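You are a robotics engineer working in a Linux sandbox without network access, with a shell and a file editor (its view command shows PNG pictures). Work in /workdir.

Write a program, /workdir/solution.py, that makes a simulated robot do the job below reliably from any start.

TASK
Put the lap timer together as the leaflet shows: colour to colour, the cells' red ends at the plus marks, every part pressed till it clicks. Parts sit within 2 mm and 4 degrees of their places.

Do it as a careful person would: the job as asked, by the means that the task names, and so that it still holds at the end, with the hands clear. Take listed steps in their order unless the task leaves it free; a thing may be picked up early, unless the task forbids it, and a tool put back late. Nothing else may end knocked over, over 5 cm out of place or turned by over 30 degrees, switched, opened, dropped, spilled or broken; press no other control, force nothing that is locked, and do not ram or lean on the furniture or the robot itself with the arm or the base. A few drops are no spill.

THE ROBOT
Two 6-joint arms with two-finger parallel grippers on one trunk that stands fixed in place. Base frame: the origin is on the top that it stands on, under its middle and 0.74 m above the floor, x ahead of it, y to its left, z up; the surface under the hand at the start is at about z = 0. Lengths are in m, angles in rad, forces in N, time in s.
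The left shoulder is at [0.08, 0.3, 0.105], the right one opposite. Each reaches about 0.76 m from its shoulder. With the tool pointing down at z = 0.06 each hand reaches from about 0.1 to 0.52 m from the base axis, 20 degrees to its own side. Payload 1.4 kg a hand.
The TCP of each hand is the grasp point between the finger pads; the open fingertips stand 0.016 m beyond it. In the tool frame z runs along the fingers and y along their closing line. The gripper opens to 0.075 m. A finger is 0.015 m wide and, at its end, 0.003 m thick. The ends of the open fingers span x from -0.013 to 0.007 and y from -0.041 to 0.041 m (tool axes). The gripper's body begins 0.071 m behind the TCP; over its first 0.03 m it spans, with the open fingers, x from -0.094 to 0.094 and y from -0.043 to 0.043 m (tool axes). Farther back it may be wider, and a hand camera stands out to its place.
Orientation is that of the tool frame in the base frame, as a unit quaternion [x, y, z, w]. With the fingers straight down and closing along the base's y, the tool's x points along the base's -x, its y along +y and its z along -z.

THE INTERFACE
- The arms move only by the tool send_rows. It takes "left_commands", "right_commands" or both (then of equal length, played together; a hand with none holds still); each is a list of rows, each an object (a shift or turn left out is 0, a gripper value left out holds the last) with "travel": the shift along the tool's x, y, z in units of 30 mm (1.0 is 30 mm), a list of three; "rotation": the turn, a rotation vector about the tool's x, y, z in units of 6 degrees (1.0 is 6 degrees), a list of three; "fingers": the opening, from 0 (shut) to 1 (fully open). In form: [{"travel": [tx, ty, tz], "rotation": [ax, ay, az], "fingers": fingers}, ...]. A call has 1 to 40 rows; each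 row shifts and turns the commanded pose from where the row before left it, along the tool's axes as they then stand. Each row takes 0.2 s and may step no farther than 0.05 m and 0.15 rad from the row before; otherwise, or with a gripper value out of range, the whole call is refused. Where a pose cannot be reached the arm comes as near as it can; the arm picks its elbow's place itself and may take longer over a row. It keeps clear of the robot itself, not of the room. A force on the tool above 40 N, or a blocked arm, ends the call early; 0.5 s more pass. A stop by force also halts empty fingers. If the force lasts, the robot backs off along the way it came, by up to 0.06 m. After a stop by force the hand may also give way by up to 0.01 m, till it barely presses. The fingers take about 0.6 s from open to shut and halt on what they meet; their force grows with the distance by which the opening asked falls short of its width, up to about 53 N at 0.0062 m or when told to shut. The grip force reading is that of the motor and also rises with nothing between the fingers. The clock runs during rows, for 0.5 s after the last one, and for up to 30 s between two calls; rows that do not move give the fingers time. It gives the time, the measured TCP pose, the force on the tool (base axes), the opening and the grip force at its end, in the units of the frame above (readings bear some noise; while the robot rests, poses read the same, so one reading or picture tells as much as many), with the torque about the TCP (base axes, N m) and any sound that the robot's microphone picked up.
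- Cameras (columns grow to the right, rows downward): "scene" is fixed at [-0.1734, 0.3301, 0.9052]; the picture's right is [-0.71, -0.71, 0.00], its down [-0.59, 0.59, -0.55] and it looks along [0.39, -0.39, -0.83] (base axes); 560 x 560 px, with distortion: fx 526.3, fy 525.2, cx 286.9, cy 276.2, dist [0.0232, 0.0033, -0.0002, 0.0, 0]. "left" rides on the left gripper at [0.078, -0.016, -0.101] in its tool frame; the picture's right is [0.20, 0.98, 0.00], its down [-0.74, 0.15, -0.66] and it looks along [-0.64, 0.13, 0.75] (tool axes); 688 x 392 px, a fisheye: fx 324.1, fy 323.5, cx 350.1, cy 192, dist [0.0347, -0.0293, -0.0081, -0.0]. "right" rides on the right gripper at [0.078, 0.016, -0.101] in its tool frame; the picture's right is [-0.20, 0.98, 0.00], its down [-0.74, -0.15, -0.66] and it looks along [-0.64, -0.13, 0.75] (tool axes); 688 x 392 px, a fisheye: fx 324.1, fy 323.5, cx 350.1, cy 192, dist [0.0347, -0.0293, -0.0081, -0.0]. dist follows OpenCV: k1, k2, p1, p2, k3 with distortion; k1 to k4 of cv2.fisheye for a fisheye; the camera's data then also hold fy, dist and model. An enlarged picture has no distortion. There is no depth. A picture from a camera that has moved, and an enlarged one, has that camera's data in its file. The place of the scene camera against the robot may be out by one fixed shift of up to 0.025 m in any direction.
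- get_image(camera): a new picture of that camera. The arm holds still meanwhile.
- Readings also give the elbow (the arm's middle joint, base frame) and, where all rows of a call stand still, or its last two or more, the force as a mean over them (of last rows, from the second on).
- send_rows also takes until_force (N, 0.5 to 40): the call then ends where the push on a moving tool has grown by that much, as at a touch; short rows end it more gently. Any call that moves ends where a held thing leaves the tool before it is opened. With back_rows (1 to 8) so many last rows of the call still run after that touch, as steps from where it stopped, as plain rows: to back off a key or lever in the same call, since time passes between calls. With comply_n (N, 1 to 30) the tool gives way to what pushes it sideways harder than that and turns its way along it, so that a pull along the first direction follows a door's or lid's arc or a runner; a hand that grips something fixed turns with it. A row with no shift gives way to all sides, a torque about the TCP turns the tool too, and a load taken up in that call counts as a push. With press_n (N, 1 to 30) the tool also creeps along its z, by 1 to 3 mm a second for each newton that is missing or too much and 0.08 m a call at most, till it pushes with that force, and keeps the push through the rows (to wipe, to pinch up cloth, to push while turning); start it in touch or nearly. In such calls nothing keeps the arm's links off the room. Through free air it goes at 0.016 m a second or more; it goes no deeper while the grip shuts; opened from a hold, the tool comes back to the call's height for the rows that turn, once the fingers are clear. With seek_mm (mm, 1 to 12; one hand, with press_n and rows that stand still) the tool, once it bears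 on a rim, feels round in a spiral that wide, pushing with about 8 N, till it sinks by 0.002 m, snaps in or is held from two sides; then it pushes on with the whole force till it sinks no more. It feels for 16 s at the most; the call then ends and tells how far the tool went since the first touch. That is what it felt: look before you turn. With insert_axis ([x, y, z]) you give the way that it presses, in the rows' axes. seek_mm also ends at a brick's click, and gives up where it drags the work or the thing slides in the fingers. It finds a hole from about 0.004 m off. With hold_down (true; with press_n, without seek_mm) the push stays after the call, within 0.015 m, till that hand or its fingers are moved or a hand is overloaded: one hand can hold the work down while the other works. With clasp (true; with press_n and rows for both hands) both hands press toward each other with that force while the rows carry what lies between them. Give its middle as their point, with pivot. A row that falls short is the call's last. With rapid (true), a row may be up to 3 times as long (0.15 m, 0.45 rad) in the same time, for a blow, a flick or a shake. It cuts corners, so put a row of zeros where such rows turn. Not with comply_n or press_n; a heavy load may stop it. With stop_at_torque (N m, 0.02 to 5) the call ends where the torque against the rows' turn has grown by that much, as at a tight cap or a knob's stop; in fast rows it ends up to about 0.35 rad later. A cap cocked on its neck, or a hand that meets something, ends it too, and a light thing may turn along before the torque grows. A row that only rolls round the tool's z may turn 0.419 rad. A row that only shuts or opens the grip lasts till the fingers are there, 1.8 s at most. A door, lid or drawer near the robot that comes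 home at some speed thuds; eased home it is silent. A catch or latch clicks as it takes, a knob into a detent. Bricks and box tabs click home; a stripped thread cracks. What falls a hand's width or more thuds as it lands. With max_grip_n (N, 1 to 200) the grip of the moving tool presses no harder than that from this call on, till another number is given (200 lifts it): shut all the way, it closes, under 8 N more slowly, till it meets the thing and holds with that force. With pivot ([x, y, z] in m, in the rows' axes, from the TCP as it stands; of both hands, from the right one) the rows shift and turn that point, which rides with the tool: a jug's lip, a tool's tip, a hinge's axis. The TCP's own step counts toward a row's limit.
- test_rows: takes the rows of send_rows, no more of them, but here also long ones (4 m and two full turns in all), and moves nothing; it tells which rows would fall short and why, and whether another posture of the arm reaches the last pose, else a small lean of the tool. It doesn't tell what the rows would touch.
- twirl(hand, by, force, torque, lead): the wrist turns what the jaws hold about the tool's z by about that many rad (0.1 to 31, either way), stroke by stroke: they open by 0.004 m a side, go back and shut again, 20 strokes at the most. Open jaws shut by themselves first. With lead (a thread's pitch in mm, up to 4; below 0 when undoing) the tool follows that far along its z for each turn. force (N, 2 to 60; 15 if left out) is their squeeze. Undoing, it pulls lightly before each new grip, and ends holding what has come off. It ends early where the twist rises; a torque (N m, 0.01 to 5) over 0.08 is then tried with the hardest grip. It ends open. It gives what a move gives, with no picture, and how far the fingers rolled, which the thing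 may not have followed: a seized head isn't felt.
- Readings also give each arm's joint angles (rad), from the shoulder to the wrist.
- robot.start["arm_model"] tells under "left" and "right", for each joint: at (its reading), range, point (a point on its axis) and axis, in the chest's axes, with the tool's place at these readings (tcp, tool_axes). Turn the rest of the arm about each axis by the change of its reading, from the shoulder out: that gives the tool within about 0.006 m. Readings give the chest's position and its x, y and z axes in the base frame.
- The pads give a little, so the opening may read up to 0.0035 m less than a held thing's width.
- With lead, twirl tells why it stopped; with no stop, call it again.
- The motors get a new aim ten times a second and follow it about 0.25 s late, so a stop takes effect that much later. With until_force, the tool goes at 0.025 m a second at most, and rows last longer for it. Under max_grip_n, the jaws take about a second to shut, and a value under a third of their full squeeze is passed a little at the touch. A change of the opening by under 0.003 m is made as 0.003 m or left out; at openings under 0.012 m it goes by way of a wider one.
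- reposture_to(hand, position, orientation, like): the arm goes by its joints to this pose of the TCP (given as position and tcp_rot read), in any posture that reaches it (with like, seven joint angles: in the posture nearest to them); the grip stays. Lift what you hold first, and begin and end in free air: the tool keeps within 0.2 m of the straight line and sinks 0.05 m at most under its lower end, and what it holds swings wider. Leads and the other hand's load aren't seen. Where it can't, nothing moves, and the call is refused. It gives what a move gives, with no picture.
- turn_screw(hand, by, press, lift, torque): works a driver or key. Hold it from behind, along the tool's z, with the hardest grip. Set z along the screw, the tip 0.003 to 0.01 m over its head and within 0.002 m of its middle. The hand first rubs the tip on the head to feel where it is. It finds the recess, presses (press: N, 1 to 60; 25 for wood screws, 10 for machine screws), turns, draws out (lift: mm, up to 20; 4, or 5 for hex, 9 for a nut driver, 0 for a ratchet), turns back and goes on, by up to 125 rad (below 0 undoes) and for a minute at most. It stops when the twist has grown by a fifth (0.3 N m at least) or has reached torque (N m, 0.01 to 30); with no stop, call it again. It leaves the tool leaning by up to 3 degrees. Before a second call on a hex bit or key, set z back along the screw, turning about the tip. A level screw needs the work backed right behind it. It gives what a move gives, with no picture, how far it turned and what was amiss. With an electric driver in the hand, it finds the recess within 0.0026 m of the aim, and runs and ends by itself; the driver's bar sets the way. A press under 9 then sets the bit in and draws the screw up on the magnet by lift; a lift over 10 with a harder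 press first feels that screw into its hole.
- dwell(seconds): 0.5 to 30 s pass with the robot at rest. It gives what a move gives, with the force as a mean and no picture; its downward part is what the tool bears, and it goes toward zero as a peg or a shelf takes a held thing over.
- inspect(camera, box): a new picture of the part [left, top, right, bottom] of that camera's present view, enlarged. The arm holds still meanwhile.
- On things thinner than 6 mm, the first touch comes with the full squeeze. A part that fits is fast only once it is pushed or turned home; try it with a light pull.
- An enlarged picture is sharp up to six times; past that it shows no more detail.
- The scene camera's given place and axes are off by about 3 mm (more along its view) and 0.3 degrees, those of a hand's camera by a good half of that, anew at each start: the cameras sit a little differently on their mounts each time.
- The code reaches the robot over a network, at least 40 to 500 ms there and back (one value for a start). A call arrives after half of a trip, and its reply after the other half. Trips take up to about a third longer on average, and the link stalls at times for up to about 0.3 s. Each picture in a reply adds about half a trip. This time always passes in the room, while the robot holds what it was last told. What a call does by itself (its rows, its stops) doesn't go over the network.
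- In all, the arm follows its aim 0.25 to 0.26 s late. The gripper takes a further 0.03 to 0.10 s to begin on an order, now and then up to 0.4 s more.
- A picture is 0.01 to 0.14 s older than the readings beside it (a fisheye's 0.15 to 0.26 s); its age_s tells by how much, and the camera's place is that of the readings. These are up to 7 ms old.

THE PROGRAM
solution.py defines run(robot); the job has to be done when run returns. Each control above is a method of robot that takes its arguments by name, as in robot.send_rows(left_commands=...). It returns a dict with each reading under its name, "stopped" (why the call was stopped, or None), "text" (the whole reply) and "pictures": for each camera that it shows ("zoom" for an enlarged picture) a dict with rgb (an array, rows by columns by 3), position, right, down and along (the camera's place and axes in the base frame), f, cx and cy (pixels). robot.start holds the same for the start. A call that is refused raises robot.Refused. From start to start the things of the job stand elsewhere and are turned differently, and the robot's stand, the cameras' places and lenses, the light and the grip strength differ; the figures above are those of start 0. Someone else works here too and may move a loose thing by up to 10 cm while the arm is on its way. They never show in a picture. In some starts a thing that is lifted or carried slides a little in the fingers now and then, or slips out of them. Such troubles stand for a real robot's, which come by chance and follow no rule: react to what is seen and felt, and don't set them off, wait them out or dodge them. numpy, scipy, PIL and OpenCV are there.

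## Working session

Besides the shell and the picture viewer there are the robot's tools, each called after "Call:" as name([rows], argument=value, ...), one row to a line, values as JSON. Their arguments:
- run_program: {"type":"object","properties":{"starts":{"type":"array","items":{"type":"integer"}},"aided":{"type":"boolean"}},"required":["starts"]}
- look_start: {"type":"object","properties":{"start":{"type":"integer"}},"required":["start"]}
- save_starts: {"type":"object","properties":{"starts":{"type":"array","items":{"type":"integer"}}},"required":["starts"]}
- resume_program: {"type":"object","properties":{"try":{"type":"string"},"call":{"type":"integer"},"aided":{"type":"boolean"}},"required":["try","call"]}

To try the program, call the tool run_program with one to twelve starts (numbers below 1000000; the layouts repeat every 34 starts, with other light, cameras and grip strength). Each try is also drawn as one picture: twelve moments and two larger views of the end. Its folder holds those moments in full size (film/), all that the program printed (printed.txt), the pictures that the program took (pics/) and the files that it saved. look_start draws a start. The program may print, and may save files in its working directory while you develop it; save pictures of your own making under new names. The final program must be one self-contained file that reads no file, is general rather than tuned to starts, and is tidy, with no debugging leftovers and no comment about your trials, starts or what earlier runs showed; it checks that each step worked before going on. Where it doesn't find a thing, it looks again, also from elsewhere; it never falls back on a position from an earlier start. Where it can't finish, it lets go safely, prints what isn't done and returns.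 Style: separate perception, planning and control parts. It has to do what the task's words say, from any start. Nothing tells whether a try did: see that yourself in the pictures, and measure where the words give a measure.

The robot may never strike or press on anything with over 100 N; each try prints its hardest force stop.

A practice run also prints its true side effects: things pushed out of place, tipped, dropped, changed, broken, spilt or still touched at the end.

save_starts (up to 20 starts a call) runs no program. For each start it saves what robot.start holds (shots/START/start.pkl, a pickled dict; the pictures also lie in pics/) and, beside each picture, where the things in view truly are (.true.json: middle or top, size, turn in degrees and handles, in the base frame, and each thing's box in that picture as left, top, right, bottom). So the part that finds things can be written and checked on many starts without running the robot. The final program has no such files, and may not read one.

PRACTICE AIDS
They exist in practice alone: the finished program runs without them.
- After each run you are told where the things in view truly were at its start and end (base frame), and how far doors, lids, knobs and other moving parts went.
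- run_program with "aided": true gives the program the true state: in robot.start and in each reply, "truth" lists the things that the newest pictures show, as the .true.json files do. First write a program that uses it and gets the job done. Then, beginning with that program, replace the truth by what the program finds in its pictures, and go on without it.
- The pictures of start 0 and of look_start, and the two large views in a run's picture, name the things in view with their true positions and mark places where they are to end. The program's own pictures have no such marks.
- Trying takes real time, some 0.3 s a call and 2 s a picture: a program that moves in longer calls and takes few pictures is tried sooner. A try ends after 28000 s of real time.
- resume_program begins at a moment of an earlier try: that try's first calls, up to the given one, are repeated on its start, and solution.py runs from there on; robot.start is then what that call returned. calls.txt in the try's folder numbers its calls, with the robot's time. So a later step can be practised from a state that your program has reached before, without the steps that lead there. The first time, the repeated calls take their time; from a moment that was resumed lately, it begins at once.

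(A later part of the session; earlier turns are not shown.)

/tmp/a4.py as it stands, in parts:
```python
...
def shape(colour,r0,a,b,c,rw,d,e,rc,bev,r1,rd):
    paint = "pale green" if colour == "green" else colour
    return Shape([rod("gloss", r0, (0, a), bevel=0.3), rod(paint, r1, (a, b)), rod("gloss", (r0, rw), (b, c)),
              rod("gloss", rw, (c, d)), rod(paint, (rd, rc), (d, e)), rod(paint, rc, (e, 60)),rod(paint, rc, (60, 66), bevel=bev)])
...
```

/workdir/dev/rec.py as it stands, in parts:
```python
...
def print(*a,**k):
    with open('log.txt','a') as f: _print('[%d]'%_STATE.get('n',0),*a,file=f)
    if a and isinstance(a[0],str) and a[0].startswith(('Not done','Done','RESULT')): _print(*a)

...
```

View /workdir/v/m2.png

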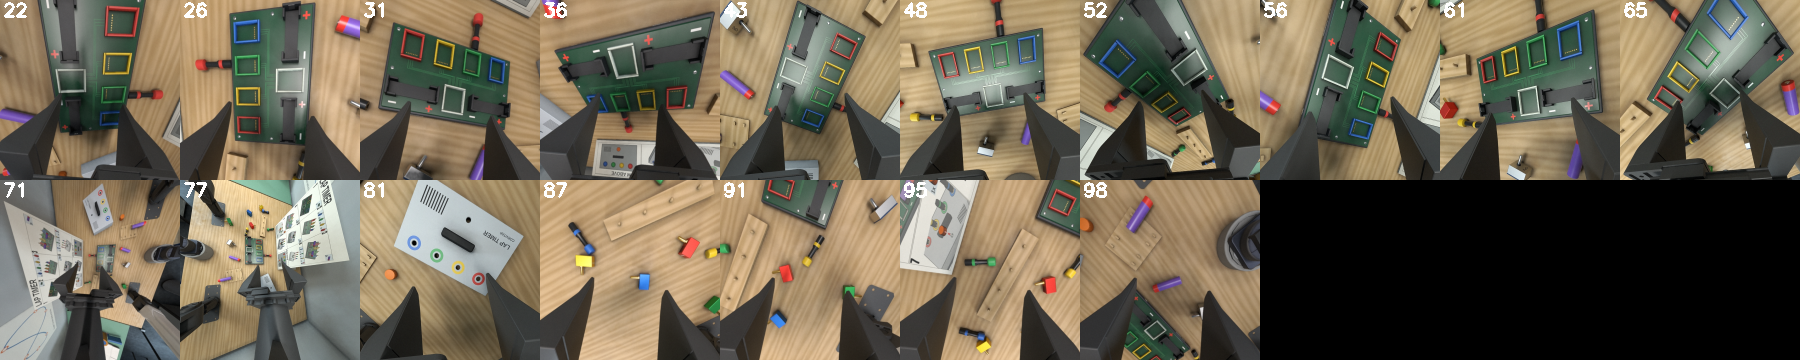

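```bash
cd /workdir && cat > dev/m3.py <<'E'
import sys,cv2,glob,numpy as np,os
rows=[]
for s in sys.argv[1:]:
    cand=[]
    for f in sorted(glob.glob(f'/workdir/runs/042_start{s}/pics/*_zoom.png'),key=lambda f:int(os.path.basename(f).split('_')[0])):
        n=int(os.path.basename(f).split('_')[0])
        im=cv2.imread(f);h=cv2.cvtColor(im,cv2.COLOR_BGR2HSV)
        g=((h[...,0]>50)&(h[...,0]<95)&(h[...,1]>50)&(h[...,2]<150)).astype(np.uint8)
        p=((h[...,0]>120)&(h[...,0]<155)&(h[...,1]>70)).astype(np.uint8)
        g=cv2.morphologyEx(g,cv2.MORPH_OPEN,np.ones((5,5)))
        if g.mean()<0.06: continue
        hull=cv2.convexHull(np.argwhere(g)[:,::-1].astype(np.int32));m=np.zeros_like(g);cv2.fillConvexPoly(m,hull,1)
        k,lab,st,_=cv2.connectedComponentsWithStats(cv2.morphologyEx(p*m,cv2.MORPH_OPEN,np.ones((5,5))))
        big=(st[1:,4]>0.002*g.size).sum()
        if big>=2: cand.append((n,im))
    print(s,[c[0] for c in cand])
    ims=[]
    for n,im in cand[-3:]:
        sc=420/max(im.shape[:2]);im=cv2.resize(im,None,fx=sc,fy=sc,interpolation=cv2.INTER_AREA)
        c=np.zeros((420,420,3),np.uint8);c[:im.shape[0],:im.shape[1]]=im[:420,:420];cv2.putText(c,f'{s}:{n}',(3,18),0,.7,(255,255,255),2);ims.append(c)
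    while len(ims)<3: ims.append(np.zeros((420,420,3),np.uint8))
    rows.append(np.hstack(ims))
cv2.imwrite(f'/workdir/v/m3_{sys.argv[1]}.png',np.vstack(rows))
E
python dev/m3.py 196 197 198; python dev/m3.py 199 200 201; python dev/m3.py 202 203 205
```

```text
196 [563, 564]
197 [646, 647]
198 [465, 535, 536]
199 [488, 593, 594]
200 [411, 470, 471, 473]
201 [815, 816, 818]
202 [482, 483]
203 [662, 663]
205 [455, 458, 508, 509]
```

View /workdir/v/m3_196.png

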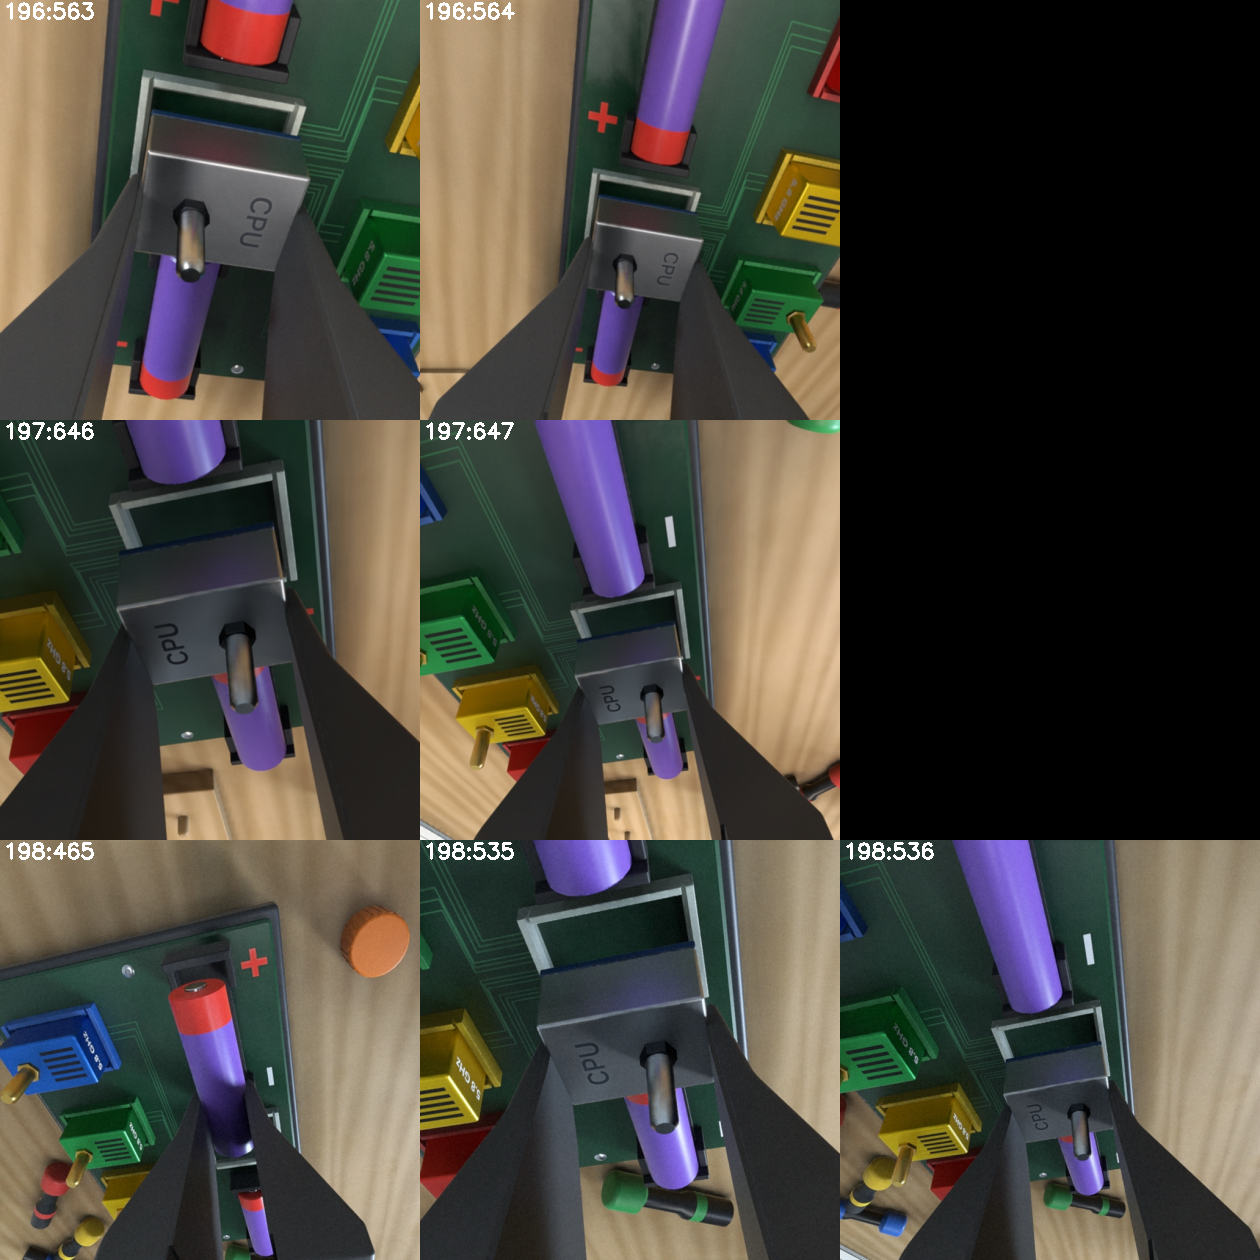

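View /workdir/v/m3_199.png

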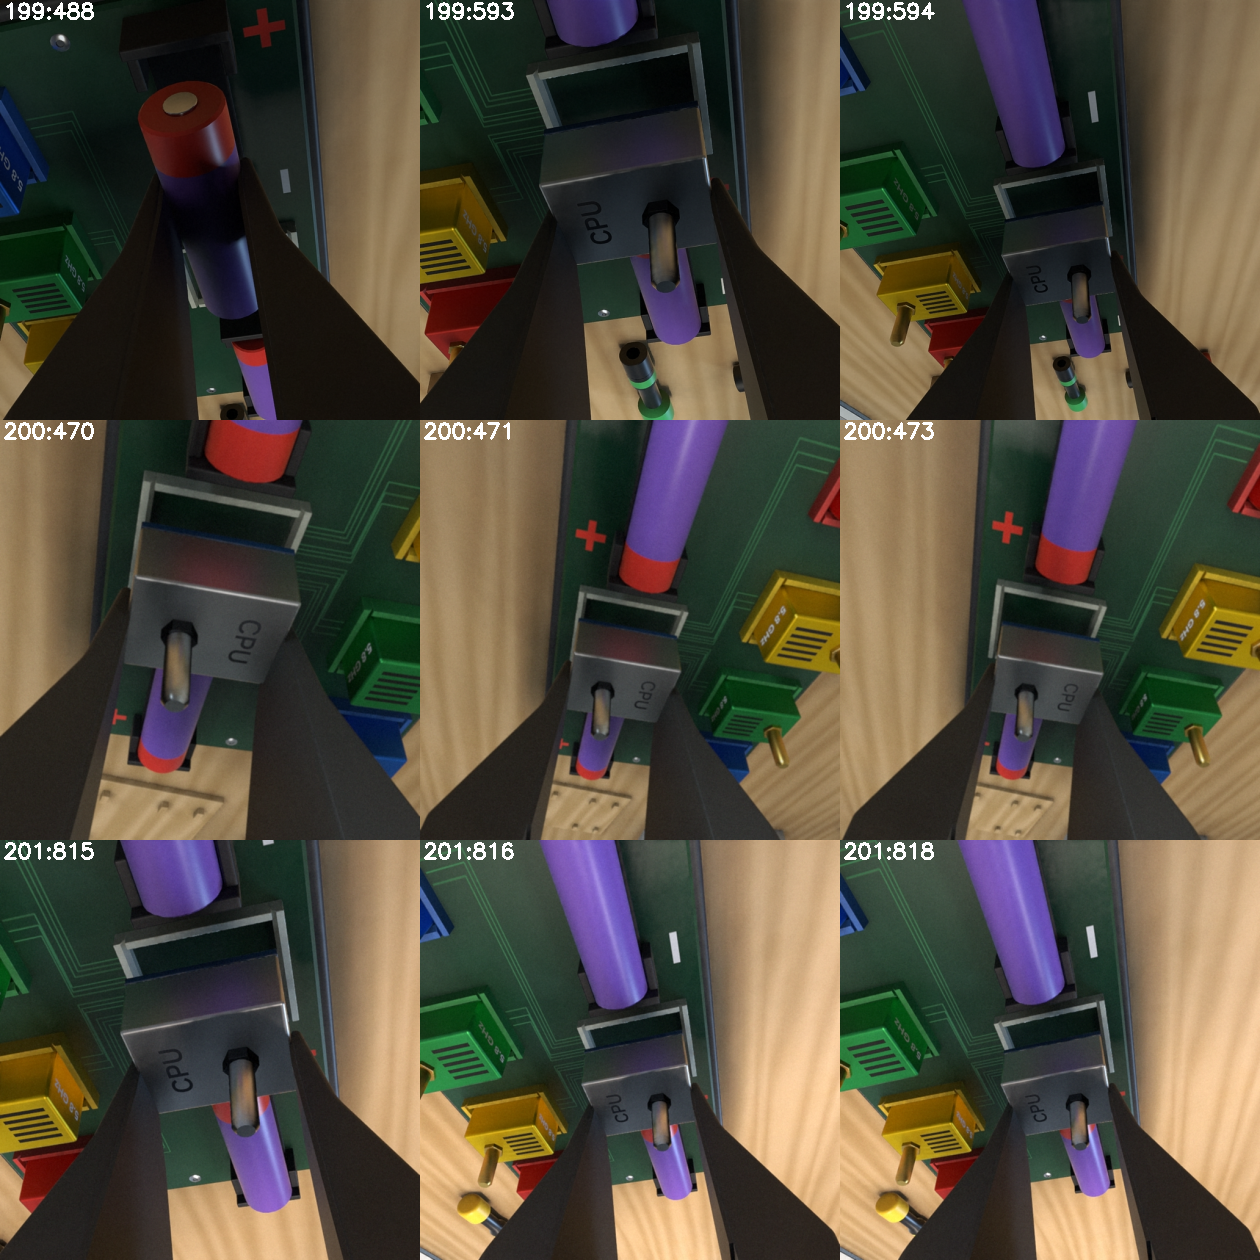

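View /workdir/v/m3_202.png

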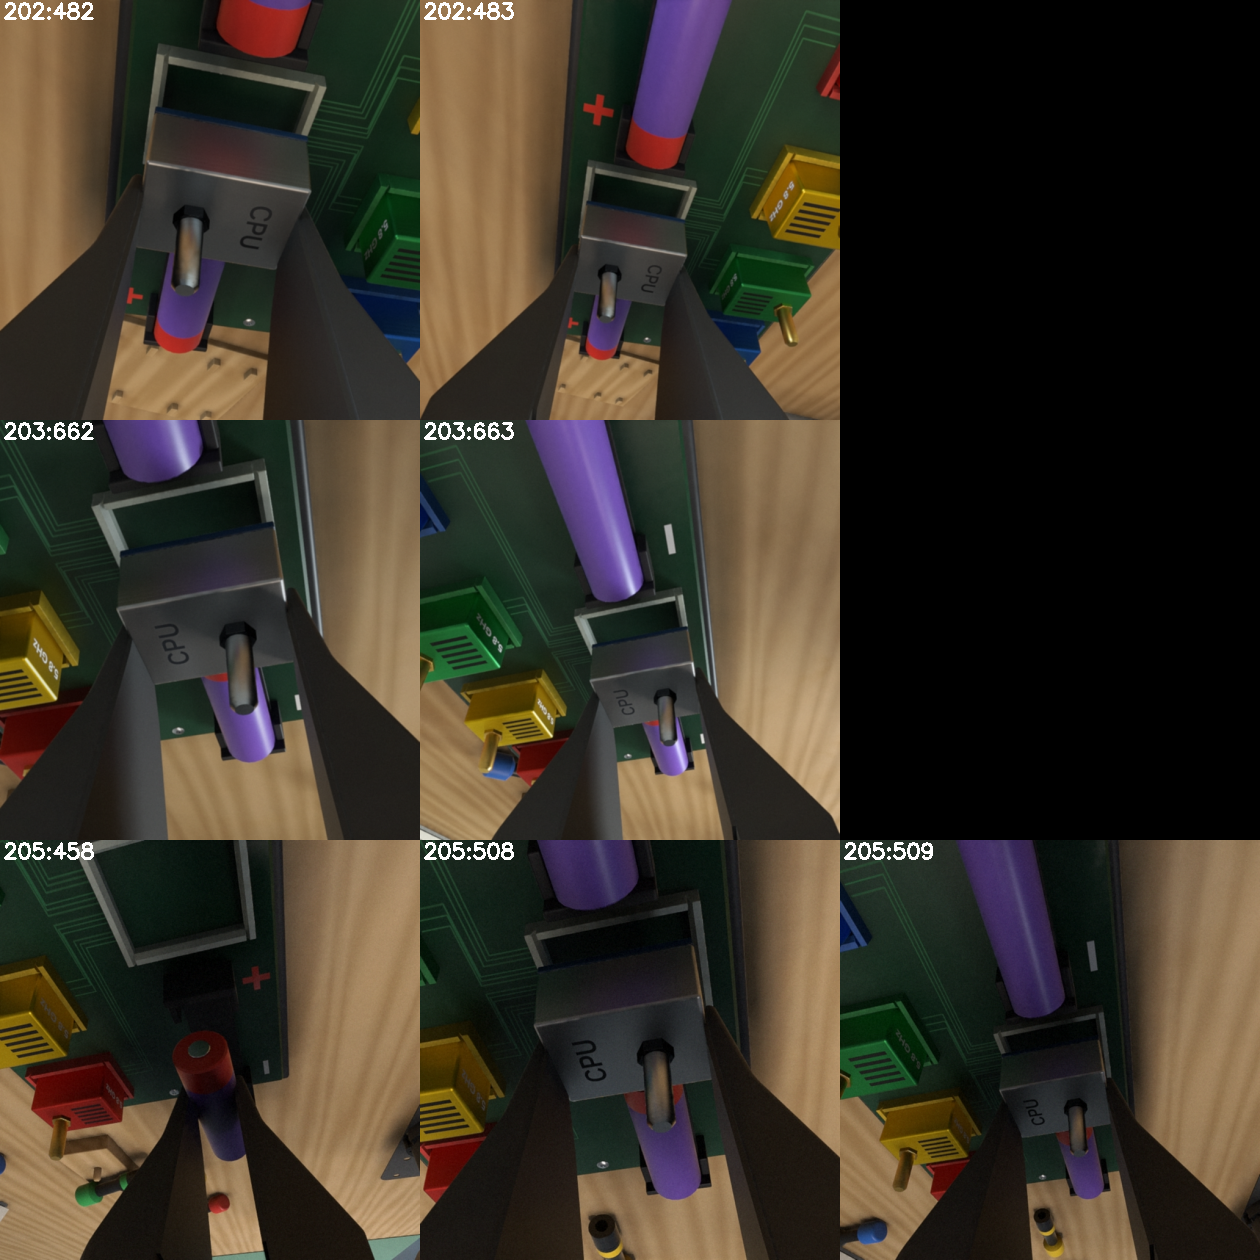

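```bash
cd /workdir && for s in 196 197 198 199 200 201 202 203 204 205; do echo "== $s $(wc -l < runs/042_start$s/calls.txt) calls"; cut -d' ' -f4- runs/042_start$s/calls.txt | sort | uniq -c | sort -rn | cut -c1-160 | head -8; cat runs/042_start$s/printed.txt; cmp solution.py runs/042_start$s/solution.py; done
```

```text
== 196 813 calls
    544 send_rows
    157 test_rows
    112 inspect
Done: every part has clicked home.
== 197 1014 calls
    672 send_rows
    200 test_rows
    142 inspect
Done: every part has clicked home.
== 198 974 calls
    655 send_rows
    186 test_rows
    133 inspect
Done: every part has clicked home.
== 199 849 calls
    555 send_rows
    173 test_rows
    121 inspect
Done: every part has clicked home.
== 200 750 calls
    497 send_rows
    145 test_rows
    108 inspect
Done: every part has clicked home.
== 201 1101 calls
    725 send_rows
    218 test_rows
    158 inspect
Done: every part has clicked home.
== 202 769 calls
    510 send_rows
    151 test_rows
    108 inspect
Done: every part has clicked home.
== 203 892 calls
    587 send_rows
    178 test_rows
    127 inspect
Done: every part has clicked home.
== 204 454 calls
    287 send_rows
     97 test_rows
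     70 inspect
Stopped because the red receiver is not where it was seen.
Not done: red receiver, cell, cell, processor, lid, red aerial, yellow aerial, green aerial, blue aerial, knob.
== 205 785 calls
    529 send_rows
    147 test_rows
    109 inspect
Done: every part has clicked home.
```

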